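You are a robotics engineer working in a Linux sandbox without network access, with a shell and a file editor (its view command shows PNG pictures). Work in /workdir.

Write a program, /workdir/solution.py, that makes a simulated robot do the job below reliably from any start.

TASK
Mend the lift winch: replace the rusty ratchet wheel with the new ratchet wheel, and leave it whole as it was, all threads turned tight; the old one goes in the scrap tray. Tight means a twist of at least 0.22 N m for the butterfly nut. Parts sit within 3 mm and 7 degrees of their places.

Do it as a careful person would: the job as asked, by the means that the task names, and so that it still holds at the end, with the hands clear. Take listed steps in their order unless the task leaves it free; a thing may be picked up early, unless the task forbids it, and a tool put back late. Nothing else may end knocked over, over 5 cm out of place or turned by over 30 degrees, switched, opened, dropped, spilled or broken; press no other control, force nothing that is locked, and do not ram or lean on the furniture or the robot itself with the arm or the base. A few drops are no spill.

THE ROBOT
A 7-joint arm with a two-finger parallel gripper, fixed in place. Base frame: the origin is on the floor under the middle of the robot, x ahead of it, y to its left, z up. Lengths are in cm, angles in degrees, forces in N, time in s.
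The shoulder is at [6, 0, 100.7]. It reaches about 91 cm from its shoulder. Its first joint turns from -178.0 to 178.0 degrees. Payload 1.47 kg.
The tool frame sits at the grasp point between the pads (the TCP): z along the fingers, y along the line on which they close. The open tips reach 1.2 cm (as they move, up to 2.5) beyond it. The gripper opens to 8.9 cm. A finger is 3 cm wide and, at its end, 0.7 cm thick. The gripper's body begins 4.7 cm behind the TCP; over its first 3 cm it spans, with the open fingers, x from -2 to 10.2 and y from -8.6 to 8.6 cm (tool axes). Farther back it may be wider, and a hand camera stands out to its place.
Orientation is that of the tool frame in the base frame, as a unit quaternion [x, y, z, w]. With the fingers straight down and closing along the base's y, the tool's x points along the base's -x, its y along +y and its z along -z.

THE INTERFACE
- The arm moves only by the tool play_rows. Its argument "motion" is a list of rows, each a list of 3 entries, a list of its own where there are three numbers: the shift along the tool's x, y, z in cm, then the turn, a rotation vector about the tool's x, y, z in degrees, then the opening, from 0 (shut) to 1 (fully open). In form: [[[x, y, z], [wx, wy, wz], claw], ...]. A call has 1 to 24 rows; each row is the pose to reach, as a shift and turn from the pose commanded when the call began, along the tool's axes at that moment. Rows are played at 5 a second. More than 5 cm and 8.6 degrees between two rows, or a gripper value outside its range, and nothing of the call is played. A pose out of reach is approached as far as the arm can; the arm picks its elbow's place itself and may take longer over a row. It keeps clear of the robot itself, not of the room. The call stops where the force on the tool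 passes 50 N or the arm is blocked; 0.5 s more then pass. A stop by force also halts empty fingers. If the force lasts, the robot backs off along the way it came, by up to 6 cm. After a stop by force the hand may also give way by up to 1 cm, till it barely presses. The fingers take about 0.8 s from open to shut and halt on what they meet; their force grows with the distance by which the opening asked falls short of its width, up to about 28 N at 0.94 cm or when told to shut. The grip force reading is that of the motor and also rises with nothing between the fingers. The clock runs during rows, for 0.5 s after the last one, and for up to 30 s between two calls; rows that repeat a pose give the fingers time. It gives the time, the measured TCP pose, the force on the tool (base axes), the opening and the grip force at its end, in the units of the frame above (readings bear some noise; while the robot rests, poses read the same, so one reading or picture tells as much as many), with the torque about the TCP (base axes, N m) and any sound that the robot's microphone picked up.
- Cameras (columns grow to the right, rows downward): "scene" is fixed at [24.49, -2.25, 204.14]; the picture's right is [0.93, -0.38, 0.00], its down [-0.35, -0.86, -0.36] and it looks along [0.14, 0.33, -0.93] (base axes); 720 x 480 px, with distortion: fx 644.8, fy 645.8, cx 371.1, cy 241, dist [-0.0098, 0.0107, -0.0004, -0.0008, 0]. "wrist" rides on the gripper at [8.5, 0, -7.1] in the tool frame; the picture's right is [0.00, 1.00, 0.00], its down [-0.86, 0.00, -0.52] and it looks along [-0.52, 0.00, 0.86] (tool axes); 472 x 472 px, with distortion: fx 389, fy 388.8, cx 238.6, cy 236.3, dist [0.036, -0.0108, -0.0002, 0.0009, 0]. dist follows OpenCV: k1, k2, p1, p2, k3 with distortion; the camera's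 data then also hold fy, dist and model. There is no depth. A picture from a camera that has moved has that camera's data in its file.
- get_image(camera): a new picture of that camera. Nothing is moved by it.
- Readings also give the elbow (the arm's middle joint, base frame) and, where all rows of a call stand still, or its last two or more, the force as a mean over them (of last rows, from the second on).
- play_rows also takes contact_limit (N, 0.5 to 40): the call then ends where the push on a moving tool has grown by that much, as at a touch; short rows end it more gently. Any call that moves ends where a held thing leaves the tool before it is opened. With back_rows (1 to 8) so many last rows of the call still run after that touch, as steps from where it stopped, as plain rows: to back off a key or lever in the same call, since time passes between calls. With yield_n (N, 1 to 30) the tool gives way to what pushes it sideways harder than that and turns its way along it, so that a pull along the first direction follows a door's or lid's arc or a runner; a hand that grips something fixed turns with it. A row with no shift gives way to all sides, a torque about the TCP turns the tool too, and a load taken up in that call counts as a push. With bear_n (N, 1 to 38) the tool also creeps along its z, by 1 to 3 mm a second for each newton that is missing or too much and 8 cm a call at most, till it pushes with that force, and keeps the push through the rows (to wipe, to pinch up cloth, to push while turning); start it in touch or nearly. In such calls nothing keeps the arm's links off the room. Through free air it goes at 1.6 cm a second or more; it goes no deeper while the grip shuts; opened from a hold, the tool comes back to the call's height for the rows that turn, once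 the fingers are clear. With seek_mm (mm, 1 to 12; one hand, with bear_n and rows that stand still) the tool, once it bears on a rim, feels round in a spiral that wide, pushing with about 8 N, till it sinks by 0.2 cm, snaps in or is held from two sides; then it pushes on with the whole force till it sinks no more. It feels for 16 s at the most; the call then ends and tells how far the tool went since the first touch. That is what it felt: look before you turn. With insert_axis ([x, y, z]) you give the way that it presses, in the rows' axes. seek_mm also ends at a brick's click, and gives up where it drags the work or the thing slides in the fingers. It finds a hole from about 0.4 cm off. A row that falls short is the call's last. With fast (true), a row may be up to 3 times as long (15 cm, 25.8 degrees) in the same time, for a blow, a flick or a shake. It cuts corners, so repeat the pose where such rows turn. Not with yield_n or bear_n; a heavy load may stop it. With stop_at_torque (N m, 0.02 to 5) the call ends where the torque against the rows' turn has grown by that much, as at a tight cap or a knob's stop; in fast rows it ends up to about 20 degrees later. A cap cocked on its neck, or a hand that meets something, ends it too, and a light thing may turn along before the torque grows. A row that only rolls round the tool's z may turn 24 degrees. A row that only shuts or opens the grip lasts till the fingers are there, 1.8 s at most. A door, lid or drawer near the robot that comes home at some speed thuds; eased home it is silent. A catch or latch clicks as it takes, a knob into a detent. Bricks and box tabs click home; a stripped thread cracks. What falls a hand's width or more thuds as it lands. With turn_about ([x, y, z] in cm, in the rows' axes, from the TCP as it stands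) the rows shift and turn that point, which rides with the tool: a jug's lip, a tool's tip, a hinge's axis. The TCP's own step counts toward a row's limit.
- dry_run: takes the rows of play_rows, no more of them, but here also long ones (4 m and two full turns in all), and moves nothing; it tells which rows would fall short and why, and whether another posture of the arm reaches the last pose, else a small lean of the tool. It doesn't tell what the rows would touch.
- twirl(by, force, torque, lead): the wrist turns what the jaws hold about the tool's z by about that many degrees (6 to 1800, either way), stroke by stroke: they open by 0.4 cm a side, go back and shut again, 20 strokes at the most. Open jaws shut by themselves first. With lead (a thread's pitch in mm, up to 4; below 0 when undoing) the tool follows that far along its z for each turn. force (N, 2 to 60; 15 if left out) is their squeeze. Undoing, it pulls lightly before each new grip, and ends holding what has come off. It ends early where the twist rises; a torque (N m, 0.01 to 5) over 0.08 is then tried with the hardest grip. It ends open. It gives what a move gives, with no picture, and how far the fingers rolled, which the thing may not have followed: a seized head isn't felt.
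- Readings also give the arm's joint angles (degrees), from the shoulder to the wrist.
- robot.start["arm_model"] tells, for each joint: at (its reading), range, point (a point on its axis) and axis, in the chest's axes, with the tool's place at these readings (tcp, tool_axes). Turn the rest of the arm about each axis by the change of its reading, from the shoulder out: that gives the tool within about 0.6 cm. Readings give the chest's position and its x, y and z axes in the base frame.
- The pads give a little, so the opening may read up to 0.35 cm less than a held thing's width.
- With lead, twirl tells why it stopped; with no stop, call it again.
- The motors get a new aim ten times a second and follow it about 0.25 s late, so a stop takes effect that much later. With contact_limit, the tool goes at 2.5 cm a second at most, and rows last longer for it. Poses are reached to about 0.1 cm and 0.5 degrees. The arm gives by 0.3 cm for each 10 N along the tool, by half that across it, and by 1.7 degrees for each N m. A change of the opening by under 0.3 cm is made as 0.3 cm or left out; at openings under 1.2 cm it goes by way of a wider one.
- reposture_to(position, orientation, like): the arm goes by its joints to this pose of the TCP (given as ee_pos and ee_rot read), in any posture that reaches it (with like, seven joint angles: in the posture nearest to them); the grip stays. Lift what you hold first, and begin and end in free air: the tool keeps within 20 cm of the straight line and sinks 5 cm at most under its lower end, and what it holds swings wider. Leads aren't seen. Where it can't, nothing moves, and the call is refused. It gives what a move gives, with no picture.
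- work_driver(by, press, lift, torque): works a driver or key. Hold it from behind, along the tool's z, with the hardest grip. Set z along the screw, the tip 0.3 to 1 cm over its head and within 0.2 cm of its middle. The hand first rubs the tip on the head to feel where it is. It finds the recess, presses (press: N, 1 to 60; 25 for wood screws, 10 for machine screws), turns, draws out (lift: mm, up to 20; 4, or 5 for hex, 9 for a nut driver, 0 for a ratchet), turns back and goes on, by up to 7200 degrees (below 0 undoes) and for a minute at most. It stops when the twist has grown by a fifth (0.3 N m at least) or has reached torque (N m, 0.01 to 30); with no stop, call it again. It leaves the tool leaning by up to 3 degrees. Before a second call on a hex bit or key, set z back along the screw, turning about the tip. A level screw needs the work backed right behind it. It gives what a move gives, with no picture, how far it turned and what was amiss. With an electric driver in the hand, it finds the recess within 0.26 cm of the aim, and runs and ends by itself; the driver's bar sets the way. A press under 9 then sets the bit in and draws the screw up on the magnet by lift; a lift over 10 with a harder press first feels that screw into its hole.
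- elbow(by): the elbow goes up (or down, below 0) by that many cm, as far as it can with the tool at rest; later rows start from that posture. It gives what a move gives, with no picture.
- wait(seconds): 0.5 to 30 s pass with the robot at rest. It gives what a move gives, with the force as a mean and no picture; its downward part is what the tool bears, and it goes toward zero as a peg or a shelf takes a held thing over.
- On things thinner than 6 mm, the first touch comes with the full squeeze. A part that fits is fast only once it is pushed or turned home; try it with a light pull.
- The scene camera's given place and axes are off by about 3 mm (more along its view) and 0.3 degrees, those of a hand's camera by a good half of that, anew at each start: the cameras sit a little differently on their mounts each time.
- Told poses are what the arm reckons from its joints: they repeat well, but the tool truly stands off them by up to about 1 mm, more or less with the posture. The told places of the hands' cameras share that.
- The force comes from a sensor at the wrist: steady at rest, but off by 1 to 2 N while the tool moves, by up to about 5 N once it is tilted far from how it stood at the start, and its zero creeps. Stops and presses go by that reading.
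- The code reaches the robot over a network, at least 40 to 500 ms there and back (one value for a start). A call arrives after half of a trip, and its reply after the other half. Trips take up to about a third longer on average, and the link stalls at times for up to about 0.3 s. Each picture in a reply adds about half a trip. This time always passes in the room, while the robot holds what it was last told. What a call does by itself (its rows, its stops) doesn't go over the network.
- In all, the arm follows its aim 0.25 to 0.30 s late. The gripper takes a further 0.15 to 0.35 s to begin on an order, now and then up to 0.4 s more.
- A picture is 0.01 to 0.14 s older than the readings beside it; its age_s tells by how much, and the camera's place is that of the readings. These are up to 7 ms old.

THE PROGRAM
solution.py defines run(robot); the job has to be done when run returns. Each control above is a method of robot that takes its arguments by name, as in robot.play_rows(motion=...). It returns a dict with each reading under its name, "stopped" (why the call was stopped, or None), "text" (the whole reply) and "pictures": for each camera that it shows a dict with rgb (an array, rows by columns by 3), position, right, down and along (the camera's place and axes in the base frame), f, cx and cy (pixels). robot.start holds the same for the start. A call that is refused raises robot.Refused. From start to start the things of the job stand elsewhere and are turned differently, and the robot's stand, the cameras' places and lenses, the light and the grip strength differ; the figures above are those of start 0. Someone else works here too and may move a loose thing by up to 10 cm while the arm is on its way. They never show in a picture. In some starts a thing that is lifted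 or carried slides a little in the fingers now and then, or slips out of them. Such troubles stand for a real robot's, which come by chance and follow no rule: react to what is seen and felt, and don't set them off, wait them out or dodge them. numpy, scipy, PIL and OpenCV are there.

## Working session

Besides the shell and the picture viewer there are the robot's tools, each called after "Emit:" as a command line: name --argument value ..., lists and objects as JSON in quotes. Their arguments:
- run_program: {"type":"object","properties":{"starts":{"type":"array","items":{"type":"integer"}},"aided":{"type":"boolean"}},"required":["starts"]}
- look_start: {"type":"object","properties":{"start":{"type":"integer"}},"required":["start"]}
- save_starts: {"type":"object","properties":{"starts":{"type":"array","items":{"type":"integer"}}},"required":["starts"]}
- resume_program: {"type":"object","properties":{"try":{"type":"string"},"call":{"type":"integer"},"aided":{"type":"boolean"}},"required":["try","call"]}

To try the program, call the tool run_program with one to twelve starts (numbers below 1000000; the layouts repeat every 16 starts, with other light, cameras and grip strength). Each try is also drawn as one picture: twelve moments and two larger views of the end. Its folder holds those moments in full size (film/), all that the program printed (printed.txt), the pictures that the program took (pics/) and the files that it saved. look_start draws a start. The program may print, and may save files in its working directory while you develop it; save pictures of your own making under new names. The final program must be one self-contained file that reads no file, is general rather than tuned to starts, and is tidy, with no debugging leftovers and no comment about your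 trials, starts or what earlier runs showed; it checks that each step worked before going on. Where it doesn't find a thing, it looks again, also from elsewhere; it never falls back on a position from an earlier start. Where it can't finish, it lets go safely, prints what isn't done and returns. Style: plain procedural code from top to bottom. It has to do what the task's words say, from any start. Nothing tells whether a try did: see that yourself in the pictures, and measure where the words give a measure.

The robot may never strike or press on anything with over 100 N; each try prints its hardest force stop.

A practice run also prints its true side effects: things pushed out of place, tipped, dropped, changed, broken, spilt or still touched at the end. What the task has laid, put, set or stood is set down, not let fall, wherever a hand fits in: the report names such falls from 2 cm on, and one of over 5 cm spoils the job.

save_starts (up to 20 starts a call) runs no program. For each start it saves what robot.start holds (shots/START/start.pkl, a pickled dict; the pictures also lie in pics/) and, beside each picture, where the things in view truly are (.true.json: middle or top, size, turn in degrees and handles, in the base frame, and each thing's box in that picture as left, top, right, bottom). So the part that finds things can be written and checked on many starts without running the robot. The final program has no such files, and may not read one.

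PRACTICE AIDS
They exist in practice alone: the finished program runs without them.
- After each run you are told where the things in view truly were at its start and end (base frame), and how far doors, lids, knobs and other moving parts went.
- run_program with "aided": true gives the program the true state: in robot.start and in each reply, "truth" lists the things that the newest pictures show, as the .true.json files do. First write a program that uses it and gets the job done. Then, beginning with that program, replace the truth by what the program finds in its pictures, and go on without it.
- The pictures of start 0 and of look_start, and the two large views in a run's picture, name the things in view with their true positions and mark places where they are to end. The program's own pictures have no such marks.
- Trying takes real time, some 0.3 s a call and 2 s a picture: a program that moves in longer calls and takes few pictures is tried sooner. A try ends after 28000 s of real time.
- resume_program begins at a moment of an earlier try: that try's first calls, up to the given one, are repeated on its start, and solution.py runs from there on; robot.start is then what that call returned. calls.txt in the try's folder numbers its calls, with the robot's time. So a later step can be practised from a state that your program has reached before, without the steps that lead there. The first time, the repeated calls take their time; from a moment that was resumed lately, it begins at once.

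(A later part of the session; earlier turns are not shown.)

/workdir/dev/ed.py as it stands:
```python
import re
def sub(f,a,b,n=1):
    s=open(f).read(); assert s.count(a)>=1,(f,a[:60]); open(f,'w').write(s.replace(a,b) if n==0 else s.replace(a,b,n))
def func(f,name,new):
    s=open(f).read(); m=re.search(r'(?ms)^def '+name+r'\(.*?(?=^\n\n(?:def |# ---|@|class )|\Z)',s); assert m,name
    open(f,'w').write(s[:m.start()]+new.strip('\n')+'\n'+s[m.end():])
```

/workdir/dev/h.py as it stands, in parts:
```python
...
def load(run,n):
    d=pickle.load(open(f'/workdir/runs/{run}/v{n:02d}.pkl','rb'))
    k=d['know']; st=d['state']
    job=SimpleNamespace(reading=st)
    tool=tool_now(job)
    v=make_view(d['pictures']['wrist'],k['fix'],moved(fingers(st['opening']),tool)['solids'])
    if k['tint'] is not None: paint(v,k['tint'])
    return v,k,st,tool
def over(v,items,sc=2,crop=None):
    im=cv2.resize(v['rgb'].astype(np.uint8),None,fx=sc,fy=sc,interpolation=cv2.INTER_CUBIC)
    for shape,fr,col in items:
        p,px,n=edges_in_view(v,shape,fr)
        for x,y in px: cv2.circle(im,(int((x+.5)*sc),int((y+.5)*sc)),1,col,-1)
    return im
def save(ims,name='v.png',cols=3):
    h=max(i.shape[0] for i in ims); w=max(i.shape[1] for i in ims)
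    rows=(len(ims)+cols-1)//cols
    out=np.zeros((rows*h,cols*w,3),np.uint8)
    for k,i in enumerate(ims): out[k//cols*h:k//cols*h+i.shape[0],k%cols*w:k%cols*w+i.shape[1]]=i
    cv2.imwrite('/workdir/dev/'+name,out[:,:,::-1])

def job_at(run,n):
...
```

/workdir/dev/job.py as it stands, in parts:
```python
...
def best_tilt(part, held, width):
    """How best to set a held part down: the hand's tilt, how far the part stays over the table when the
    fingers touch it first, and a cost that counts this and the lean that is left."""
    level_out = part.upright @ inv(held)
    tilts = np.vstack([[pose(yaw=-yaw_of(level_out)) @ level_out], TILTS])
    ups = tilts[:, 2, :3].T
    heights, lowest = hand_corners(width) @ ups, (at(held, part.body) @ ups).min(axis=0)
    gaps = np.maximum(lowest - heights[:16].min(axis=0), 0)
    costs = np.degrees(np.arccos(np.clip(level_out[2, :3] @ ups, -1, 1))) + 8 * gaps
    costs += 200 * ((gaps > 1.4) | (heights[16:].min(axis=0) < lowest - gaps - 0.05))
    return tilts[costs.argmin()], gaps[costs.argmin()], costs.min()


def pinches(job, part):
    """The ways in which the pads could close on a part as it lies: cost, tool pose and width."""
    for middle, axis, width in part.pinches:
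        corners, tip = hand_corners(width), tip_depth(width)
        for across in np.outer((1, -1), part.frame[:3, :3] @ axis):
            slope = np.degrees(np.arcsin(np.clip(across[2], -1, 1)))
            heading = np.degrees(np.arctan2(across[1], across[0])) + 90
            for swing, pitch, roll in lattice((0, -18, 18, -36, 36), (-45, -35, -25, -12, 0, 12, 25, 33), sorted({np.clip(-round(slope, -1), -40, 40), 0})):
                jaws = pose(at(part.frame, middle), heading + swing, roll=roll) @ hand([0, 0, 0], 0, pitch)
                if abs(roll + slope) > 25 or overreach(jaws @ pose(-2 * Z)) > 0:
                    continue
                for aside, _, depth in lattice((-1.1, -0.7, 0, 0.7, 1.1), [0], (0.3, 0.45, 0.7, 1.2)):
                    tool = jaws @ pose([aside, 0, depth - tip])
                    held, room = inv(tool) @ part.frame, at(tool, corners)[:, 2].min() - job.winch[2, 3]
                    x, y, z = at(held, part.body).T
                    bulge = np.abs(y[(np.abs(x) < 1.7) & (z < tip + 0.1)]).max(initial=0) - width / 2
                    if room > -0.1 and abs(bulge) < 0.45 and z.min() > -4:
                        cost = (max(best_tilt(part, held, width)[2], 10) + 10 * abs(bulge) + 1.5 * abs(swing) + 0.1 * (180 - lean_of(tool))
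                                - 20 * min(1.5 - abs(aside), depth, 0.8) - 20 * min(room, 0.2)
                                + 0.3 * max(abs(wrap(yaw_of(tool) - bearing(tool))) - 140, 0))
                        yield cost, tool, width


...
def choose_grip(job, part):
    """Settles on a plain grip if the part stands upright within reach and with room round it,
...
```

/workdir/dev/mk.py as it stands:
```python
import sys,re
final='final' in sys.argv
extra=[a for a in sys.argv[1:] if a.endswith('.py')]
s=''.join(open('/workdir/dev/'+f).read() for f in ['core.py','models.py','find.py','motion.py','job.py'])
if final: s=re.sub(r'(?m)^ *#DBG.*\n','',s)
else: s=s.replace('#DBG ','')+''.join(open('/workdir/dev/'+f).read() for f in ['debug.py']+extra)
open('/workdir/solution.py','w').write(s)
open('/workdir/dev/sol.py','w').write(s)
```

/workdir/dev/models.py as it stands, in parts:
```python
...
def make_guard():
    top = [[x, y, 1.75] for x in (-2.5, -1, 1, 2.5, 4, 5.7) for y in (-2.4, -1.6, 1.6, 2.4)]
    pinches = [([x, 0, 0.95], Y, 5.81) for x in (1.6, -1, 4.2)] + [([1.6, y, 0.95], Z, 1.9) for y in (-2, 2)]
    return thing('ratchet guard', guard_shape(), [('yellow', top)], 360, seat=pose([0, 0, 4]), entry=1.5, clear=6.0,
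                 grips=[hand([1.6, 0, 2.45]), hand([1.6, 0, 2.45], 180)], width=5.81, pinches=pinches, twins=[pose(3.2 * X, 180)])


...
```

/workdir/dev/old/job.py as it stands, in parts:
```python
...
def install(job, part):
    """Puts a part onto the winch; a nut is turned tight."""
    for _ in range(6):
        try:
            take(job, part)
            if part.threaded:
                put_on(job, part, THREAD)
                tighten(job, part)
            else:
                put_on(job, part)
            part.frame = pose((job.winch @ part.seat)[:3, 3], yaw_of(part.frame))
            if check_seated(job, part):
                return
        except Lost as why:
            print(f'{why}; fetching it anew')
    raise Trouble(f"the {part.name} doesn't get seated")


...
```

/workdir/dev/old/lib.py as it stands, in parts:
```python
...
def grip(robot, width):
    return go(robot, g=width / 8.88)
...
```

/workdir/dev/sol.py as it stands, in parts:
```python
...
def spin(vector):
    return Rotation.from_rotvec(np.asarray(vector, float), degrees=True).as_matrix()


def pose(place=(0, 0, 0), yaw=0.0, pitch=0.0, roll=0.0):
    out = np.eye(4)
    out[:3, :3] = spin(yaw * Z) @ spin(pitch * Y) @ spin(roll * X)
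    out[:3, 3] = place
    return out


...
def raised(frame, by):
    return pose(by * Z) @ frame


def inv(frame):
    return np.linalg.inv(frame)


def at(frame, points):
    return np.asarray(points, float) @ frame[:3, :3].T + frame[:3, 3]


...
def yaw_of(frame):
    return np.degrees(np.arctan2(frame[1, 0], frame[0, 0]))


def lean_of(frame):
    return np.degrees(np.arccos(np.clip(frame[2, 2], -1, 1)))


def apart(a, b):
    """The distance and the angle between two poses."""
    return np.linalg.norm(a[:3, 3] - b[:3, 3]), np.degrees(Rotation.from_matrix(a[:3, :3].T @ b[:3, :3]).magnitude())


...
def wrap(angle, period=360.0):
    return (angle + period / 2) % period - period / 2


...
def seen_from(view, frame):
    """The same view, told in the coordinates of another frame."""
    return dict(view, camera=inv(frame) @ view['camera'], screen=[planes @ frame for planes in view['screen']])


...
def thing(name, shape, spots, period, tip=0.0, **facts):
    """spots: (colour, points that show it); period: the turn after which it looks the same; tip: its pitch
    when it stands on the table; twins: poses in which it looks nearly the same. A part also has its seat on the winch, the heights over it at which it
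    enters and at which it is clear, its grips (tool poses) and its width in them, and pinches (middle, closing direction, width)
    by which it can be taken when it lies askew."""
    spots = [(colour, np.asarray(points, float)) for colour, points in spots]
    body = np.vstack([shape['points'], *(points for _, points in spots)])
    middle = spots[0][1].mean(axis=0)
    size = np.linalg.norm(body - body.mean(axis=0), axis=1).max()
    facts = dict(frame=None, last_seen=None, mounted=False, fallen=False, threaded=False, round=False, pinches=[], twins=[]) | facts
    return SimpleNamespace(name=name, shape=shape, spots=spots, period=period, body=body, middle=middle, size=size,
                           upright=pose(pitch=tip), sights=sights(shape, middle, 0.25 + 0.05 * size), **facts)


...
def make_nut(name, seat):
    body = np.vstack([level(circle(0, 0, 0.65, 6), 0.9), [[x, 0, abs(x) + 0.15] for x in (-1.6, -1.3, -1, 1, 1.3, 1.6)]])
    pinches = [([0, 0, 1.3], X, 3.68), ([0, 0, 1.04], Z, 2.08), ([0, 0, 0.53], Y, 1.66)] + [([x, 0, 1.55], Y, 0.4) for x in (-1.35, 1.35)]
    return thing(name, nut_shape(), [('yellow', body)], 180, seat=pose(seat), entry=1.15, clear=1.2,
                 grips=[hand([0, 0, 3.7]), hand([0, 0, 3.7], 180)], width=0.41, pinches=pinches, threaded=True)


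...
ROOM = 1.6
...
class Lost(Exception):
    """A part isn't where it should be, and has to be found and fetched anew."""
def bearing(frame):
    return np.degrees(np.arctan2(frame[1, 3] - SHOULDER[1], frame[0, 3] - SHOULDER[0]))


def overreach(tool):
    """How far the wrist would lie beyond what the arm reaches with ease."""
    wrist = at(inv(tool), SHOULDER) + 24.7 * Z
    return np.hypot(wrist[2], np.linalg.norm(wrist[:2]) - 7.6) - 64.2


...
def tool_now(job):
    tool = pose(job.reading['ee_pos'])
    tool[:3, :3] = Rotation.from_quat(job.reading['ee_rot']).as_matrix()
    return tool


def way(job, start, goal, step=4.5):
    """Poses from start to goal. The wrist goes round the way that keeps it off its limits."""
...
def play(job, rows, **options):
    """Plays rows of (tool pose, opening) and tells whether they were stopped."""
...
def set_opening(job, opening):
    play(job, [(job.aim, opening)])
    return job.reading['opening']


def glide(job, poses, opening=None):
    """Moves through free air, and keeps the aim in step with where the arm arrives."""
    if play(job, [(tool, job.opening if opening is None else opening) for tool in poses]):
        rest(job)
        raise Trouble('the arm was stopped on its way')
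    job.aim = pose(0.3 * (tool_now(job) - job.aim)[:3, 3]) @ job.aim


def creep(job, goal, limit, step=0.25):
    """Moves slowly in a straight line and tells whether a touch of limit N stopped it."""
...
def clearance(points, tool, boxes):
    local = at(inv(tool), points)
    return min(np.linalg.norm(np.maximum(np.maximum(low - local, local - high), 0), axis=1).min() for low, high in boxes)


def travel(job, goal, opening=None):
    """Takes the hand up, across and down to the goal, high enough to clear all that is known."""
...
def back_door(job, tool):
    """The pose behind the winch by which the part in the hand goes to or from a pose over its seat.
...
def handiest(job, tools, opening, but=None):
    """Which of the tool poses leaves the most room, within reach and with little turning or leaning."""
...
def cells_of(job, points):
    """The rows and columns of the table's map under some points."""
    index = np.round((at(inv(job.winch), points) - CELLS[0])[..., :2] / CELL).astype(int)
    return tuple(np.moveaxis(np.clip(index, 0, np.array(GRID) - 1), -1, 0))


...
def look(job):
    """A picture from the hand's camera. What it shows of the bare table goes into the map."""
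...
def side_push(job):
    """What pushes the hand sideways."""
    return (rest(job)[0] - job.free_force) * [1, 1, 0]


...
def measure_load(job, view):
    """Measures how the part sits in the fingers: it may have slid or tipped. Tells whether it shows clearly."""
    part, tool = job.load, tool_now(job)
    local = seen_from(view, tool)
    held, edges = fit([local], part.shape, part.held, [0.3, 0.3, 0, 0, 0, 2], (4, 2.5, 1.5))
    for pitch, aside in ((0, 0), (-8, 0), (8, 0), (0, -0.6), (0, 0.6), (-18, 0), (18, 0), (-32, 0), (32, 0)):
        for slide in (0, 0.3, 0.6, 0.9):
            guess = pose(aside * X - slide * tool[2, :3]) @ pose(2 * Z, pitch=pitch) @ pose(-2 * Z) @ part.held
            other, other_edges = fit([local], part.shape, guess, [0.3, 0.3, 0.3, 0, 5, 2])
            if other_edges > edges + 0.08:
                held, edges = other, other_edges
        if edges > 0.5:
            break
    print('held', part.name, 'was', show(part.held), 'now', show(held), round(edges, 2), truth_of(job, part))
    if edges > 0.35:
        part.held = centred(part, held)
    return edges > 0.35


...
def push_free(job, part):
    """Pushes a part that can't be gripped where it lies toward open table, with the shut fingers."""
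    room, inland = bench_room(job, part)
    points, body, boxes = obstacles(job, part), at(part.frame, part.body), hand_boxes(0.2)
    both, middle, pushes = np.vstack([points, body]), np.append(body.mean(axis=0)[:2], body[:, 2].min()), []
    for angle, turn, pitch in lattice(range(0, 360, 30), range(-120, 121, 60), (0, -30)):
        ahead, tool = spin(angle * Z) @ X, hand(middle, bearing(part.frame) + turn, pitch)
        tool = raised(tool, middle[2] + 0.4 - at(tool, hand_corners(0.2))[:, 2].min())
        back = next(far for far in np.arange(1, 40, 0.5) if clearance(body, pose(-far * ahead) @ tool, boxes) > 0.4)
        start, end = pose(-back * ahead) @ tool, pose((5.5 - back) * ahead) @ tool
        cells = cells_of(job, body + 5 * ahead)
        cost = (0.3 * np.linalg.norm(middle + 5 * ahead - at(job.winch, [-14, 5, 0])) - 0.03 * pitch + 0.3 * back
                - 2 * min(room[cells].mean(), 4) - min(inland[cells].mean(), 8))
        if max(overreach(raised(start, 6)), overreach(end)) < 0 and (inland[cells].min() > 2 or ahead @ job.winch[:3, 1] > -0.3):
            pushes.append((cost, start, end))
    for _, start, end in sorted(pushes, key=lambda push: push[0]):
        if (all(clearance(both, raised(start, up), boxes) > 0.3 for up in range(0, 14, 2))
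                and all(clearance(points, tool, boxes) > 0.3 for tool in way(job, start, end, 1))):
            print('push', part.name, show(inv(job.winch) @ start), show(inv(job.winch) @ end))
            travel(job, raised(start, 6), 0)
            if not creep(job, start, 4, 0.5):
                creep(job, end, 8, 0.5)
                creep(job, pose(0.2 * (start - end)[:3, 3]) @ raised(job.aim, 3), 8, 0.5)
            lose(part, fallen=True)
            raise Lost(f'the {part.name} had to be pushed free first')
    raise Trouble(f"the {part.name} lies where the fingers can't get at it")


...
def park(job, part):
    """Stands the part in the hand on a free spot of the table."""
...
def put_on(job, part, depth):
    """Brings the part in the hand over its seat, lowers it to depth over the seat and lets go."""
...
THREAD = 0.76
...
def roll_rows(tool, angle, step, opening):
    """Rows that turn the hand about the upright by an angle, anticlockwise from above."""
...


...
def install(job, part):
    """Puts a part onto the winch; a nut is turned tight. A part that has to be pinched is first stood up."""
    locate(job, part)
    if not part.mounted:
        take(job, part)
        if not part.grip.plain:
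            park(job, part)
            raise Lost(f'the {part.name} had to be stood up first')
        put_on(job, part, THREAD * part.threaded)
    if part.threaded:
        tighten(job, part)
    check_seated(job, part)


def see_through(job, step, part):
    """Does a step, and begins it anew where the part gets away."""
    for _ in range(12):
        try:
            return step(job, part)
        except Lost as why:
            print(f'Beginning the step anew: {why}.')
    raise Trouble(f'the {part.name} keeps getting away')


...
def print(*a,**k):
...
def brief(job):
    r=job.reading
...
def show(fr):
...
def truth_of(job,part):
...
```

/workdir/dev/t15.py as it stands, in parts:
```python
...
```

View /workdir/dev/v.png

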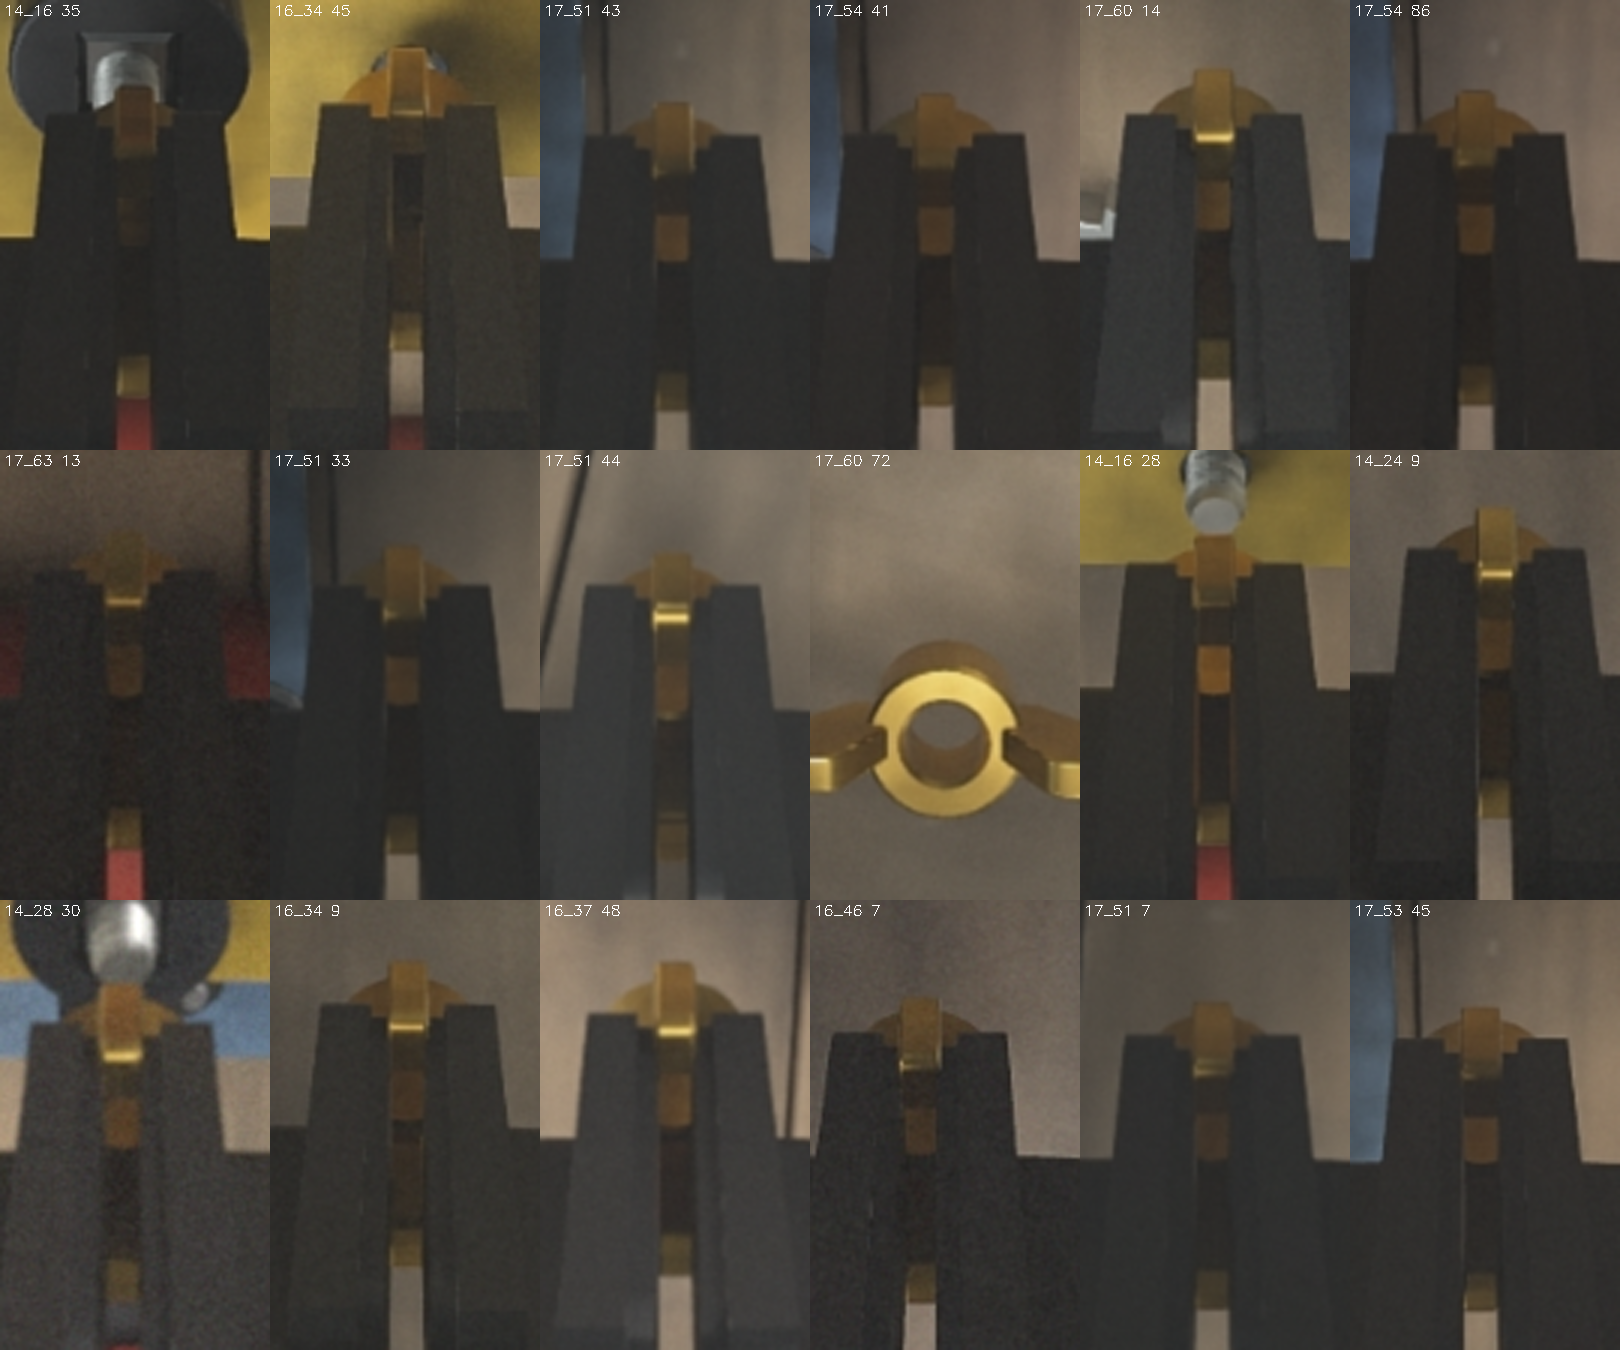

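```bash
cd /workdir/dev; cat > t20.py <<'E'
import pickle,glob,sys
last=None
for f in sorted(glob.glob(f'/workdir/runs/{sys.argv[1]}/v*.pkl')):
    d=pickle.load(open(f,'rb')); st=d['state']
    s=[(t['name'][:12],t['centre'],t['yaw'],t['tilt']) for t in st['truth'] if any(k in t['name'] for k in sys.argv[2:])]
    if s!=last: print(f[-7:],st['time'],s)
    last=s
E
python3 t20.py 017_start55 nut | cut -c1-200; grep -n "DROP\|=====\|thud\|!!" ../runs/017_start55/log.txt | cut -c1-150
```

```text
v01.pkl 8.7 [('butterfly nu', [51.3, 40.6, 80.9], -45.0, 0), ('butterfly nu', [48.1, 43.8, 83.9], -45.0, 0)]
v07.pkl 138.1 [('butterfly nu', [51.3, 40.6, 80.9], -45.0, 0), ('butterfly nu', [30.7, 56.9, 81.0], -44.0, 0)]
v08.pkl 164.5 [('butterfly nu', [51.3, 40.6, 80.9], -45.0, 0), ('butterfly nu', [-13.4, 10.3, 5.6], -141.0, 0)]
v17.pkl 371.9 [('butterfly nu', [37.9, 54.1, 81.0], 132.0, 0), ('butterfly nu', [-13.4, 10.3, 5.6], -141.0, 0)]
v18.pkl 397.3 [('butterfly nu', [37.9, 54.1, 75.0], 132.0, 0), ('butterfly nu', [-13.4, 10.3, 5.6], -141.0, 0)]
v56.pkl 782.1 [('butterfly nu', [52.2, 51.2, 84.4], 135.0, 0), ('butterfly nu', [-13.4, 10.3, 5.6], -141.0, 0)]
v57.pkl 909.1 [('butterfly nu', [51.3, 40.6, 80.9], 107.0, 0), ('butterfly nu', [-13.4, 10.3, 5.6], -141.0, 0)]
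17:===== remove crank's nut 33.2
34:===== remove crank 143.9
36:DROP crank [-3.4  4.  11. ] plain 157.2
37:   !! 161.0 heard: thud, thud, thud
50:DROP crank [-11.7  -5.    7.9] pinch 192.8
67:===== remove guard's nut 250.7
86:===== remove ratchet guard 377.7
92:===== remove rusty wheel 403.3
94:DROP rusty wheel [-4.7  5.3 11.2] plain 417.7
112:===== install new wheel 465.1
118:DROP new wheel [-2.3  2.7 11.5] plain 480.4
130:DROP new wheel [-9.1  8.7 11.5] plain 517.2
164:===== install ratchet guard 641.1
169:DROP ratchet guard [-13.3   7.7   9.6] plain 657.3
182:DROP ratchet guard [-12.3   8.3   6.7] pinch 694.6
208:===== install guard's nut 767.9
230:===== install crank 909.1
256:===== install crank's nut 980.3
```

```bash
cd /workdir/dev; cat > t21.py <<'E'
from h import *
ims=[]
for run,n in (('014_start28',15),('017_start60',38),('016_start39',8)):
    try: job,v=job_at(run,n)
    except Exception as e: print(e); continue
    part=job.load; tool=tool_now(job); local=seen_from(v,tool)
    ims.append(over(local,[(part.shape,part.held,(255,0,0))],2)[200:800,200:750])
save(ims)
E
python3 t21.py; grep -h "^feel.*nut" ../runs/017_*/log.txt | cut -c1-170 | head -30
```

```text
feel guard's nut 0 [0. 0. 0.] 0.74 err [-0.01  0.03] t=852.6 p=[51.3,33.58,84.34] yaw=135.2 F=[0.7,0.9,0.4] T=[-0.11,0.08,-0.01] op=0.41 j=[27,26,11,104,-6,51,-95] [([51.
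feel crank's nut 0 [0. 0. 0.] 1.08 err [ 0.04 -0.04] t=1113.2 p=[48.12,36.73,87.66] yaw=-45.0 F=[0.8,0.9,0.2] T=[-0.15,0.12,-0.02] op=0.41 j=[51,22,-11,103,5,55,82] [([51
feel crank's nut 1 [ 0.07 -0.07  0.  ] 1.08 err [0.01 0.04] t=1116.9 p=[48.14,36.76,87.66] yaw=-45.0 F=[0.9,0.8,0.2] T=[-0.13,0.13,-0.01] op=0.41 j=[50,22,-11,103,5,55,82
feel crank's nut 2 [0.07 0.07 0.  ] 1.08 err [0.02 0.05] t=1120.4 p=[48.15,36.92,87.66] yaw=-45.0 F=[0.9,1.0,0.2] T=[-0.16,0.14,-0.01] op=0.41 j=[50,23,-11,103,5,55,83] [
feel crank's nut 3 [-0.07  0.07  0.  ] 0.74 err [-0.09  0.08] t=1124.2 p=[47.9,36.95,87.32] yaw=-44.9 F=[-1.0,2.4,0.5] T=[-0.17,0.1,0.0] op=0.41 j=[51,23,-10,104,5,54,83]
feel guard's nut 0 [0. 0. 0.] 0.74 err [-0.01  0.02] t=584.5 p=[40.64,29.97,84.22] yaw=-45.0 F=[0.2,-0.1,-0.8] T=[0.06,0.02,-0.02] op=0.38 j=[53,8,-12,129,2,43,84] [([40.
feel crank's nut 0 [0. 0. 0.] 0.79 err [-0. -0.] t=898.2 p=[37.41,33.21,87.24] yaw=-44.6 F=[-0.8,-0.3,-0.6] T=[0.0,-0.08,0.0] op=0.38 j=[45,5,2,128,0,47,92] [([40.7, 30.0
feel guard's nut 0 [0. 0. 0.] 0.75 err [ 0.02 -0.01] t=505.6 p=[40.72,37.05,84.36] yaw=135.0 F=[0.3,0.2,0.5] T=[0.04,-0.01,0.0] op=0.4 j=[34,17,13,118,-5,46,-85] [([40.7,
feel crank's nut 0 [0. 0. 0.] 0.78 err [ 0.02 -0.03] t=736.8 p=[37.47,40.27,87.25] yaw=135.2 F=[-0.3,0.2,-3.0] T=[0.07,-0.09,0.01] op=0.4 j=[52,14,0,116,0,50,-83] [([40.7
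feel guard's nut 0 [0. 0. 0.] 0.74 err [ 0.06 -0.03] t=604.9 p=[47.85,29.94,84.31] yaw=135.0 F=[0.2,0.2,1.0] T=[-0.03,-0.06,-0.04] op=0.4 j=[42,18,-6,116,2,46,-101] [([47
feel crank's nut 0 [0. 0. 0.] 0.77 err [ 0.02 -0.02] t=1047.9 p=[44.62,33.17,87.29] yaw=134.8 F=[0.2,0.3,0.2] T=[-0.03,-0.04,-0.03] op=0.4 j=[44,14,-4,116,1,50,-95] [([47
feel guard's nut 0 [0. 0. 0.] 0.89 err [0.01 0.05] t=646.5 p=[44.21,26.59,84.43] yaw=135.4 F=[-1.5,0.3,0.1] T=[-0.12,0.04,-0.01] op=0.4 j=[39,9,-4,128,-1,43,-100] [([44.3
feel crank's nut 0 [0. 0. 0.] 0.77 err [0.   0.02] t=841.1 p=[40.96,29.78,87.28] yaw=135.3 F=[-0.2,0.5,0.2] T=[-0.08,-0.06,-0.01] op=0.4 j=[41,5,-1,127,0,48,-95] [([44.3,
feel guard's nut 0 [0. 0. 0.] 0.62 err [0.   0.02] t=597.1 p=[33.83,-36.82,84.76] yaw=45.2 F=[0.0,0.5,1.1] T=[-0.11,0.01,0.0] op=0.41 j=[-68,9,14,128,2,44,-101] [([34.0, 
feel guard's nut 0 [0. 0. 0.] 0.82 err [-0.06 -0.1 ] t=776.2 p=[33.44,-37.25,84.6] yaw=-134.8 F=[0.2,0.3,1.6] T=[-0.13,0.04,0.0] op=0.41 j=[-42,9,-12,128,3,44,79] [([33.5
feel crank's nut 0 [0. 0. 0.] 0.78 err [-0.04 -0.05] t=1190.7 p=[36.71,-33.96,87.31] yaw=44.9 F=[0.3,0.7,0.9] T=[-0.15,0.06,0.0] op=0.41 j=[-51,5,3,128,0,47,-93] [([33.5,
feel guard's nut 0 [0. 0. 0.] 0.74 err [-0.04  0.01] t=788.0 p=[51.34,40.53,84.33] yaw=135.1 F=[-0.1,-0.3,0.4] T=[0.07,-0.05,0.01] op=0.4 j=[36,34,6,91,-4,55,-91] [([51.3
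feel guard's nut 0 [0. 0. 0.] 0.75 err [ 0.13 -0.14] t=705.8 p=[51.35,47.58,84.3] yaw=135.1 F=[4.2,1.3,-2.8] T=[0.04,0.02,-0.01] op=0.4 j=[32,46,22,73,-18,64,-80] [([51.3
feel crank's nut 0 [0. 0. 0.] 0.84 err [ 0.05 -0.03] t=1046.8 p=[48.02,50.91,87.24] yaw=-44.6 F=[1.1,0.0,0.7] T=[0.0,0.18,0.0] op=0.4 j=[63,44,-19,71,14,67,88] [([51.3, 4
feel guard's nut 0 [0. 0. 0.] 0.73 err [-0.02  0.04] t=633.4 p=[47.79,37.05,84.4] yaw=-44.6 F=[0.0,0.5,-0.3] T=[-0.09,0.05,0.01] op=0.41 j=[66,28,-28,105,16,52,75] [([47.
feel crank's nut 0 [0. 0. 0.] 0.38 err [ 0.02 -0.04] t=893.0 p=[45.17,39.65,87.84] yaw=-44.6 F=[0.0,0.6,-0.2] T=[-0.1,0.02,0.01] op=0.41 j=[39,22,6,104,1,54,89] [([47.8, 
feel guard's nut 0 [0. 0. 0.] 0.75 err [0.01 0.01] t=686.8 p=[65.04,-2.69,84.38] yaw=89.8 F=[-0.7,-0.4,0.6] T=[0.01,-0.05,0.01] op=0.41 j=[-23,33,25,96,-17,55,-82] [([65.
feel crank's nut 0 [0. 0. 0.] 0.8 err [-0.03  0.01] t=872.6 p=[65.01,2.06,87.31] yaw=90.2 F=[0.0,-0.2,0.7] T=[0.01,-0.01,0.01] op=0.41 j=[-10,29,15,95,-8,58,-83] [([65.0,
feel guard's nut 0 [0. 0. 0.] 0.74 err [-0.01 -0.05] t=633.2 p=[33.55,-37.18,84.42] yaw=45.0 F=[1.1,0.5,1.2] T=[-0.11,0.13,0.0] op=0.4 j=[-74,9,21,128,-5,43,-95] [([33.5,
feel crank's nut 0 [0. 0. 0.] 0.79 err [-0.02  0.01] t=804.7 p=[36.8,-33.9,87.32] yaw=45.0 F=[1.6,0.1,0.9] T=[-0.01,0.24,0.0] op=0.4 j=[-52,5,5,128,-1,48,-92] [([33.5, -3
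```

View /workdir/dev/v.png

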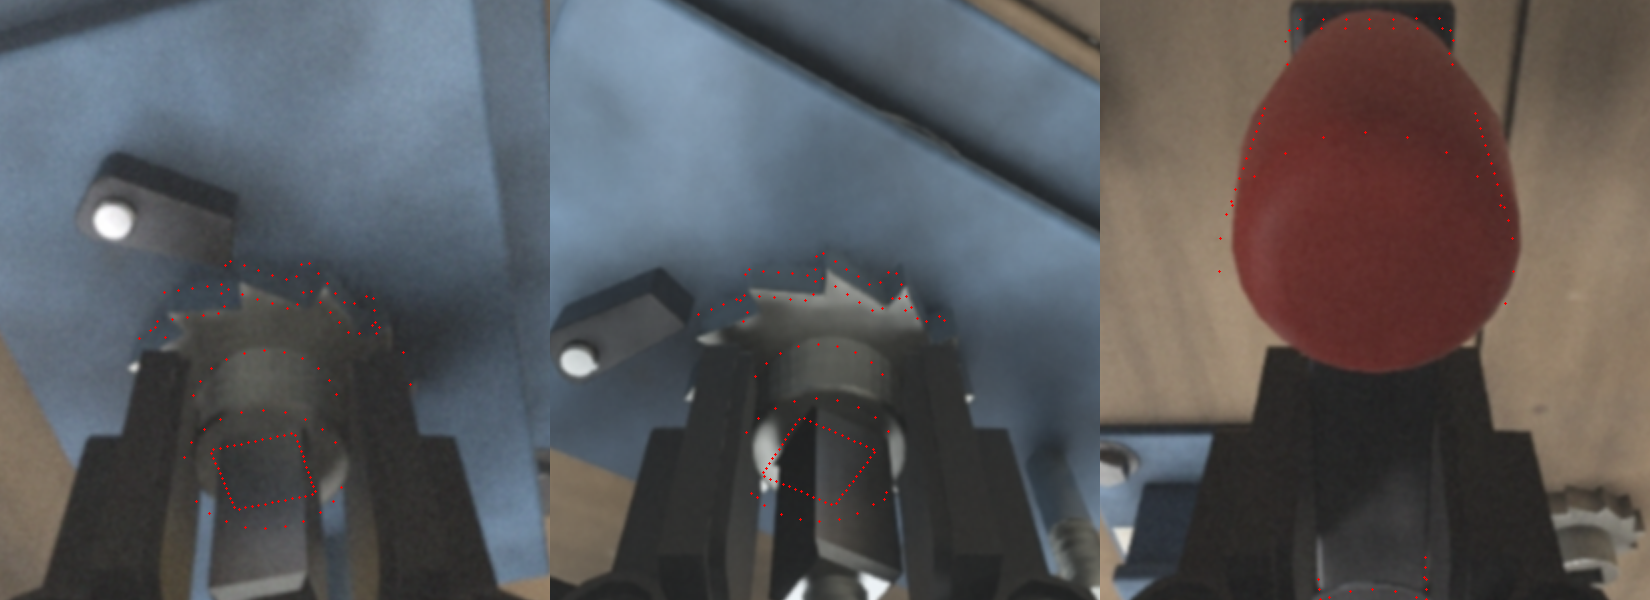

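```bash
cd /workdir/dev; cp job.py old/job17.py; cat > e1.py <<'E'
from ed import *
func('job.py','feel_in','''def thread_takes(job, nut):
    """Turns the nut in the hand a little way in and pulls lightly; tells whether its thread holds it."""
    start = job.aim
    play(job, roll_rows(raised(start, -0.08), -140, 12, 0), stop_at_torque=0.15)
    turned = job.aim
    held = creep(job, raised(turned, 0.9), 5, 0.15)
    #DBG print('takes', held, round(job.aim[2, 3] - turned[2, 3], 2), brief(job), truth_of(job, nut))
    if not held:
        play(job, roll_rows(job.aim, abs(wrap(yaw_of(start) - yaw_of(turned))), 12, 0))
    return held


def feel_in(job, part, seat):
    """Lowers the part in the hand onto its seat, a nut onto its thread, and tells whether it has gone on.
    Where it catches, it follows the side push or tries a little to one side."""
    tries = [radius * spin(angle * Z) @ X for radius, step in ((0.1, 90), (0.19, 45)) for angle in range(0, 360, step)]
    centre = shift = np.zeros(3)
    glide(job, way(job, job.aim, raised(seat @ inv(part.held), part.entry + 1.0), 2))
    job.free_force = np.array(job.reading['wrist_force'])
    for attempt in range(24):
        goal = pose(shift) @ seat @ inv(part.held)
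        creep(job, raised(goal, min(job.aim[2, 3] - goal[2, 3] + 0.3, part.entry + 0.9)), 15, 0.3)
        creep(job, raised(goal, -0.4), 4 if part.threaded else 7, 0.3)
        gap, push = tool_now(job)[2, 3] - goal[2, 3], side_push(job)
        #DBG print('feel', part.name, attempt, shift.round(2), round(gap, 2), 'err', (tool_now(job) - goal)[:2, 3].round(2), brief(job), truth_of(job, part))
        if part.threaded:
            if (gap < 0.15 or attempt % 5 == 4) and thread_takes(job, part):
                return True
        else:
            if gap > 0.15 and attempt % 4 == 0:
                measure_load(job, look(job))
                gap = (tool_now(job) @ part.held)[2, 3] - seat[2, 3]
            if gap < 0.15:
                return True
        if np.linalg.norm(push) > 1.3:
            shift = shift + push * np.clip(0.022, 0.05 / np.linalg.norm(push), 0.1 / np.linalg.norm(push))
            centre = shift if gap < part.entry - 0.3 else centre
        elif tries:
            shift = centre + job.winch[:3, :3] @ tries.pop(0)
        else:
            break
    return not part.threaded and gap < part.entry - 1.0
''')
func('job.py','put_on','''def put_on(job, part):
    """Brings the part in the hand over its seat, lowers it there and lets go. A nut is started on its thread."""
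    seats = [job.winch @ part.seat @ pose(yaw=turn) for turn in range(0, 360, part.period)]
    seat = seats[handiest(job, [seat @ inv(part.held) for seat in seats], part.width + ROOM)]
    if part.threaded:
        seat = pose(at(seat, THREAD * Z), bearing(seat) + 70 + yaw_of(part.held))
    over = raised(seat, part.clear + 1.2)
    travel(job, back_door(job, over @ inv(part.held)))
    doubtful = not measure_load(job, look(job)) and not part.regripped
    if doubtful or lean_of(seat @ inv(part.held) @ inv(job.aim)) > 15:
        part.regripped = True
        park(job, part)
        raise Lost(f"the {part.name} doesn't sit well in the fingers")
    glide(job, way(job, job.aim, over @ inv(part.held), 1.8))
    if not feel_in(job, part, seat):
        creep(job, raised(job.aim, 2), 15)
        park(job, part)
        raise Lost(f"the {part.name} doesn't go on")
    part.frame = pose(seat[:3, 3], yaw_of(job.aim @ part.held))
    job.load, part.mounted, part.fallen = None, True, False
    set_opening(job, 1.3 if part.threaded else part.width + ROOM)
''')
sub('job.py',"put_on(job, part, THREAD * part.threaded)","put_on(job, part)")
sub('job.py','''    """Measures how the part sits in the fingers: it may have slid or tipped. Tells whether it shows clearly."""
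    part, tool = job.load, tool_now(job)
''','''    """Measures how the part sits in the fingers: it may have slid or tipped. Tells whether it shows clearly.
    A nut held by both wings is all but hidden, and is left to the touch."""
    part, tool = job.load, tool_now(job)
    if part.threaded and part.grip.plain:
        return True
''')
sub('models.py',"entry=1.15, clear=1.2,","entry=0.4, clear=0.5,")
sub('models.py',"fallen=False, threaded=False,","fallen=False, regripped=False, threaded=False,")
sub('job.py','''        back = next(far for far in np.arange(1, 40, 0.5) if clearance(body, pose(-far * ahead) @ tool, boxes) > 0.4)
        start, end = pose(-back * ahead) @ tool, pose((5.5 - back) * ahead) @ tool
        cells = cells_of(job, body + 5 * ahead)
        cost = (0.3 * np.linalg.norm(middle + 5 * ahead - at(job.winch, [-14, 5, 0])) - 0.03 * pitch + 0.3 * back
                - 2 * min(room[cells].mean(), 4) - min(inland[cells].mean(), 8))
        if max(overreach(raised(start, 6)), overreach(end)) < 0 and (inland[cells].min() > 2 or ahead @ job.winch[:3, 1] > -0.3):
            pushes.append((cost, start, end))
''','''        cells = cells_of(job, body + 5 * ahead)
        cost = (0.3 * np.linalg.norm(middle + 5 * ahead - at(job.winch, [-14, 5, 0])) - 0.03 * pitch
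                - 2 * min(room[cells].mean(), 4) - min(inland[cells].mean(), 8))
        line = [pose(far * ahead) @ tool for far in np.arange(-10, 4, 0.5)]
        gaps = np.array([clearance(body, step, boxes) for step in line])
        for k in np.flatnonzero((gaps[:-2] > 0.4) & (gaps[2:] == 0)):
            start, end = line[k], pose(6 * ahead) @ line[k]
            safe = inland[cells].min() > 2 or ahead @ job.winch[:3, 1] > -0.3
            if safe and max(overreach(raised(start, 6)), overreach(end)) < 0:
                pushes.append((cost + 0.3 * apart(start, tool)[0], start, end))
''')
sub('job.py',"for _ in range(12):\n        try:","for _ in range(20):\n        try:")
E
python3 e1.py; grep -n "\.entry\|\.clear\b" job.py; python3 mk.py; cat > t22.py <<'E'
from h import *
import time
job,v=job_at('017_start48',13)
g=job.guard; g.frame=pose([44.67,55.1,75.89],-52.2,0.4,180); g.grip=None
import sol
def stop(job,goal,*a): print('travel',show(inv(job.winch)@goal)); raise SystemExit
sol.travel=stop
print(show(inv(job.winch)@g.frame))
t=time.time()
try: push_free(job,g)
finally: print(time.time()-t)
E
python3 t22.py
```

```text
601:    glide(job, way(job, job.aim, raised(seat @ inv(part.held), part.entry + 1.0), 2))
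605:        creep(job, raised(goal, min(job.aim[2, 3] - goal[2, 3] + 0.3, part.entry + 0.9)), 15, 0.3)
620:            centre = shift if gap < part.entry - 0.3 else centre
625:    return not part.threaded and gap < part.entry - 1.0
634:    over = raised(seat, part.clear + 1.2)
[-5.58 15.52  1.92] ypr [ -6.9   0.4 180. ]
push ratchet guard [-10.79  17.1    3.31] ypr [ 40.2 -30.  180. ] [-4.98 15.58  3.31] ypr [ 40.2 -30.  180. ]
travel [-10.79  17.1    9.31] ypr [ 40.2 -30.  180. ]
0.7144107818603516
```

View /workdir/runs/017_start48/v14.jpg

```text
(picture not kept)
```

```bash
cd /workdir; awk "/===== install ratchet guard/{f=1} /===== install guard's nut/{f=0} f" runs/017_start49/log.txt | grep -v "^   \[v\|^hunt\|^draw\|still free" | cut -c1-230
```

```text
===== install ratchet guard 405.6
close ratchet guard 0 [18.27 65.74 74.01] ypr [-44.9   0.    0. ] 0.99 [([19.4, 64.6, 74.9], -45.0, 0)]
DROP ratchet guard [-32.9   1.6   8.7] plain 418.3
Beginning the step anew: the ratchet guard slipped out of the fingers.
askew ratchet guard [31.37 58.34 77.27] ypr [ -49.5    7.8 -167.3] 0.89 [([32.6, 57.3, 76.2], -50.0, 165)]
pinch ratchet guard [32.52 57.31 77.3 ] ypr [128.7  33.  180. ] 5.81 in hand [1.2  0.17 1.54] [ 0.  72.1] 57 [-0. -0.  1.]
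close ratchet guard 4 [31.38 58.35 77.3 ] ypr [ -49.6    7.9 -167.2] 0.92 [([32.6, 57.3, 76.2], -50.0, 165)]
DROP ratchet guard [-27.    3.5   7.5] pinch 459.3
Beginning the step anew: the ratchet guard slipped out of the fingers.
askew ratchet guard [31.14 58.31 77.32] ypr [ -54.1    8.4 -167.8] 0.91 [([32.3, 57.1, 76.1], -54.0, 166)]
pinch ratchet guard [32.29 57.06 77.31] ypr [124.1  25.  180. ] 5.81 in hand [1.12 0.17 1.6 ] [ 0.  79.5] 64 [-0. -0.  1.]
close ratchet guard 4 [31.15 58.32 77.35] ypr [ -54.     8.1 -167.6] 0.93 [([32.3, 57.1, 76.1], -54.0, 166)]
held ratchet guard was [ 1.5  -0.25 -0.7 ] ypr [177.9 -33.   13.1] now [ 1.18 -0.22 -0.72] ypr [177.6 -32.9  13.1] 0.69 [([31.8, 42.6, 84.8], -78.0, 80)]
lay ratchet guard True -0.11556945365788351 [([31.9, 42.5, 79.0], -77.0, 80)]
Beginning the step anew: the ratchet guard had to be stood up first.
askew ratchet guard [35.23 35.4  75.85] ypr [ 139.     0.3 -179.7] 0.95 [([34.2, 36.3, 74.9], 139.0, 180)]
pinch ratchet guard [32.07 38.14 76.89] ypr [139.  33. 180.] 5.81 in hand [-0.64 -0.    3.76] [ 0.  76.1] 67 [-0. -0.  1.]
close ratchet guard 4 [35.25 35.37 75.89] ypr [ 138.7   -0.5 -179.5] 0.95 [([34.2, 36.3, 74.9], 139.0, 180)]
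held ratchet guard was [-2.92  0.    3.13] ypr [-0.  32.9  0.3] now [-3.49  0.04  3.29] ypr [ 0.4 31.9  0.3] 0.71 [([33.4, 44.9, 85.1], -121.0, 77)]
lay ratchet guard True -0.08013622761565387 [([33.6, 44.8, 79.4], -119.0, 78)]
Beginning the step anew: the ratchet guard had to be stood up first.
eased [81.8, 53.6, 8.8, 119.0, 75.5, -78.8, 8.6] t=582.6 p=[31.1,43.67,98.02] yaw=-36.0 F=[0.3,0.6,-0.1] T=[-0.08,0.04,-0.01] op=7.44 j=[50,6,11,108,-1,66,97]
askew ratchet guard [37.76 48.12 75.95] ypr [  26.8   -0.1 -179.4] 0.97 [([39.3, 48.7, 74.9], 27.0, 180)]
pinch ratchet guard [36.69 47.59 76.59] ypr [-153.2   33.   180. ] 5.81 in hand [-1.06  0.01  3.53] [ 0.  75.9] 70 [ 0. -0.  1.]
close ratchet guard 4 [37.75 48.12 75.94] ypr [  26.8   -0.5 -179.5] 0.87 [([39.3, 48.7, 74.9], 27.0, 180)]
held ratchet guard was [-0.65 -0.01  1.2 ] ypr [-180.   -32.8    0.6] now [-0.74 -0.06  1.29] ypr [179.3 -33.8   0.6] 0.79 [([29.9, 50.2, 85.3], 57.0, 76)]
lay ratchet guard True -0.026233447552286293 [([29.9, 50.2, 79.3], 55.0, 77)]
Beginning the step anew: the ratchet guard had to be stood up first.
eased [-27.4, 89.2, 75.4, 142.2, 19.4, -18.4, -134.9] t=636.0 p=[29.76,47.74,98.1] yaw=145.8 F=[0.4,1.1,-0.6] T=[-0.15,0.05,-0.01] op=7.37 j=[61,12,2,100,-1,68,-82]
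askew ratchet guard [31.19 55.74 76.54] ypr [-80.6   6.7 179.5] 0.96 [([31.6, 54.1, 75.5], -81.0, 174)]
pinch ratchet guard [31.43 54.25 77.01] ypr [ 99.5  25.  180. ] 5.81 in hand [ 1.11 -0.01  2.13] [ 0.  82.5] 67 [-0. -0.  1.]
close ratchet guard 4 [31.22 55.67 76.58] ypr [-80.7   7.  179.5] 0.95 [([31.6, 54.1, 75.5], -81.0, 174)]
held ratchet guard was [ 1.55  0.01 -0.21] ypr [-179.9  -31.5   -0.5] now [ 1.11 -0.04  0.11] ypr [-179.5  -32.    -0.5] 0.53 [([32.9, 46.7, 84.5], 38.0, 85)]
lay ratchet guard True -0.09374514664619937 [([32.8, 46.7, 79.0], 42.0, 85)]
Beginning the step anew: the ratchet guard had to be stood up first.
askew ratchet guard [31.77 46.95 80.2 ] ypr [75.2 89.4 80.8] 0.81 [([32.8, 46.8, 78.6], 175.0, 90)]
pinch ratchet guard [33.11 46.81 82.05] ypr [ -5.6  25.  180. ] 5.81 in hand [ 1.83 -0.03  2.97] [0.  9.9] -7 [0. 0. 1.]
close ratchet guard 4 [31.77 46.95 80.17] ypr [60.7 89.6 66.2] 0.82 [([32.8, 46.8, 78.6], 175.0, 90)]
held ratchet guard was [-0.42 -0.01  2.25] ypr [  -1.3  -64.6 -178.8] now [-0.49 -0.01  1.99] ypr [  -1.   -64.3 -178.8] 1.0 [([33.1, 43.1, 81.9], -30.0, 10)]
lay ratchet guard True 0.00784080105509588 [([33.3, 43.0, 75.7], -30.0, 10)]
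Beginning the step anew: the ratchet guard had to be stood up first.
close ratchet guard 0 [32.   43.78 74.01] ypr [-30.1   0.    0. ] 0.93 [([33.5, 42.9, 74.9], -30.0, 0)]
held ratchet guard was [-1.62 -0.    2.48] ypr [   0.    0. -180.] now [-1.61  0.03  2.42] ypr [  -0.1   -0.3 -180. ] 0.92 [([50.0, 46.0, 87.1], -45.0, 0)]
feel ratchet guard 0 [0. 0. 0.] 0.67 err [0.02 0.06] t=754.6 p=[49.24,35.69,81.1] yaw=-44.9 F=[-0.1,1.1,0.0] T=[-0.04,0.1,0.0] op=5.81 j=[62,31,-26,105,18,48,73] [([49.3, 35.6, 79.5], -45.0, 0)]
held ratchet guard was [-1.61 -0.    2.42] ypr [   0.    -0.3 -180. ] now [-1.63  0.05  2.42] ypr [ -0.   -0.3 180. ] 0.81 [([49.3, 35.6, 79.5], -45.0, 0)]
feel ratchet guard 1 [ 0.07 -0.07  0.  ] 0.2 err [-0.11  0.15] t=758.7 p=[49.19,35.69,80.63] yaw=-44.9 F=[-1.9,2.5,-1.2] T=[-0.06,0.06,-0.01] op=5.81 j=[62,31,-25,106,18,47,73] [([49.3, 35.6, 79.1], -45.0, 0)]
feel ratchet guard 2 [ 0.02 -0.02  0.  ] 0.1 err [-0.01  0.12] t=762.3 p=[49.24,35.72,80.53] yaw=-44.8 F=[-0.8,3.4,-1.1] T=[-0.06,0.07,0.03] op=5.81 j=[62,31,-25,106,18,47,73] [([49.3, 35.6, 79.0], -45.0, 0)]
seated ratchet guard [-0.02  0.03  0.11] ypr [ 0.1  0.4 -0.2] 0.85 [([49.3, 35.6, 78.9], -45.0, 0)]
```

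```bash
cd /workdir/dev; cat > e2.py <<'E'
from ed import *
sub('job.py','''    costs = np.degrees(np.arccos(np.clip(level_out[2, :3] @ ups, -1, 1))) + 8 * gaps
''','''    leans = np.degrees(np.arccos(np.clip(level_out[2, :3] @ ups, -1, 1)))
    teetering = 12 * ((leans > 66) & (leans < 87)) + 25 * np.abs(ups[1]) * (leans > 66)
    costs = leans + teetering + 8 * gaps
''')
sub('job.py',"y[(np.abs(x) < 1.7) & (z < tip + 0.1)]","y[(np.abs(x) < 1.7) & (np.abs(y) < width / 2 + 3) & (z < tip + 0.1)]")
sub('models.py','''+ [([1.6, y, 0.95], Z, 1.9) for y in (-2, 2)]
''','''+ [([1.6, y, 0.95], Z, 1.9) for y in (-2, 2)]
    pinches += [([1.6, y, 0.6], Y, 0.3) for y in (-2.75, 2.75)]
''')
E
python3 e2.py; python3 mk.py; cat > t22.py <<'E'
from h import *
import time
for run,n,fr in (('017_start48',13,pose([44.67,55.1,75.89],-52.2,0.4,180)),('017_start49',40,pose([35.23,35.4,75.85],139,0.3,180))):
    job,v=job_at(run,n)
    g=job.guard; g.frame=fr; g.grip=None; job.load=None
    t=time.time()
    choose_grip(job,g); print(time.time()-t)
    held=inv(g.grip.tool); tilt=best_tilt(g,held,g.grip.width); print(show(tilt[0]),lean_of(tilt[0]@held))
E
python3 t22.py; python3 t15.py | tail -30
```

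```text
pinch ratchet guard [43.71 51.86 77.14] ypr [-52.2  33.  180. ] 0.3 in hand [ 1.33 -2.75  2.73] [ 0.  87.4] 73 [0. 0. 1.]
0.37686967849731445
[0. 0. 0.] ypr [  0. -60. 180.] 87.40000000000002
pinch ratchet guard [31.94 34.62 77.11] ypr [139.  33. 180.] 0.3 in hand [1.34 2.75 2.73] [ 0.  87.3] 74 [-0. -0.  1.]
0.4607057571411133
[0. 0. 0.] ypr [  0. -60. 180.] 87.30000000000001
016_start38 guard [-4.82 19.53  2.38] ypr [-9.6  0.2 55.9] 0.9 9.0
pinch ratchet guard none
  grip None 0.7
push ratchet guard [ 1.88 12.89  2.82] ypr [-27.7   0.  180. ] [-2.37 17.12  2.82] ypr [-27.7   0.  180. ]
   0.7
016_start46 crank [0.06 0.04 6.76] ypr [-0.1 -3.1 -0.8] 0.86 6.1
  grip True 0.0
push crank [-0.85 -3.46  9.54] ypr [-28.8   0.  180. ] [-5.09  0.79  9.54] ypr [-28.8   0.  180. ]
   0.7
016_start47 crank [-1.76 16.92  3.01] ypr [ -6.8  20.7 168.4] 0.88 5.8
pinch crank [80.83 14.96 77.03] ypr [155.1  33.  180. ] 2.24 in hand [-0.65  0.02  1.86] [ 0.  62.3] 81 [-0. -0.  1.]
  grip False 0.2
push crank [-9.91 22.65  3.37] ypr [ 92.9 -30.  180. ] [-6.9  17.45  3.37] ypr [ 92.9 -30.  180. ]
   0.7
016_start39 guard_nut [ 0.89 14.93  0.76] ypr [-152.9  -10.4  -90.7] 0.89 8.4
pinch guard's nut [59.09 52.67 77.21] ypr [-18.3 -25.  180. ] 2.08 in hand [-1.1   0.13  2.22] [ 0.3 47.8] 40 [0. 0. 1.]
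  grip False 0.2
the guard's nut lies where the fingers can't get at it
   0.7
016_start35 guard [-18.56  -2.15   0.6 ] ypr [-30.6  -0.2  -0.4] 0.94 3.5
  grip True 0.0
the ratchet guard lies where the fingers can't get at it
   1.7
016_start35 guard [-0.2   0.12  4.57] ypr [-11.2 -10.5   0.3] 0.97 10.2
  grip True 0.0
the ratchet guard lies where the fingers can't get at it
   1.7
```

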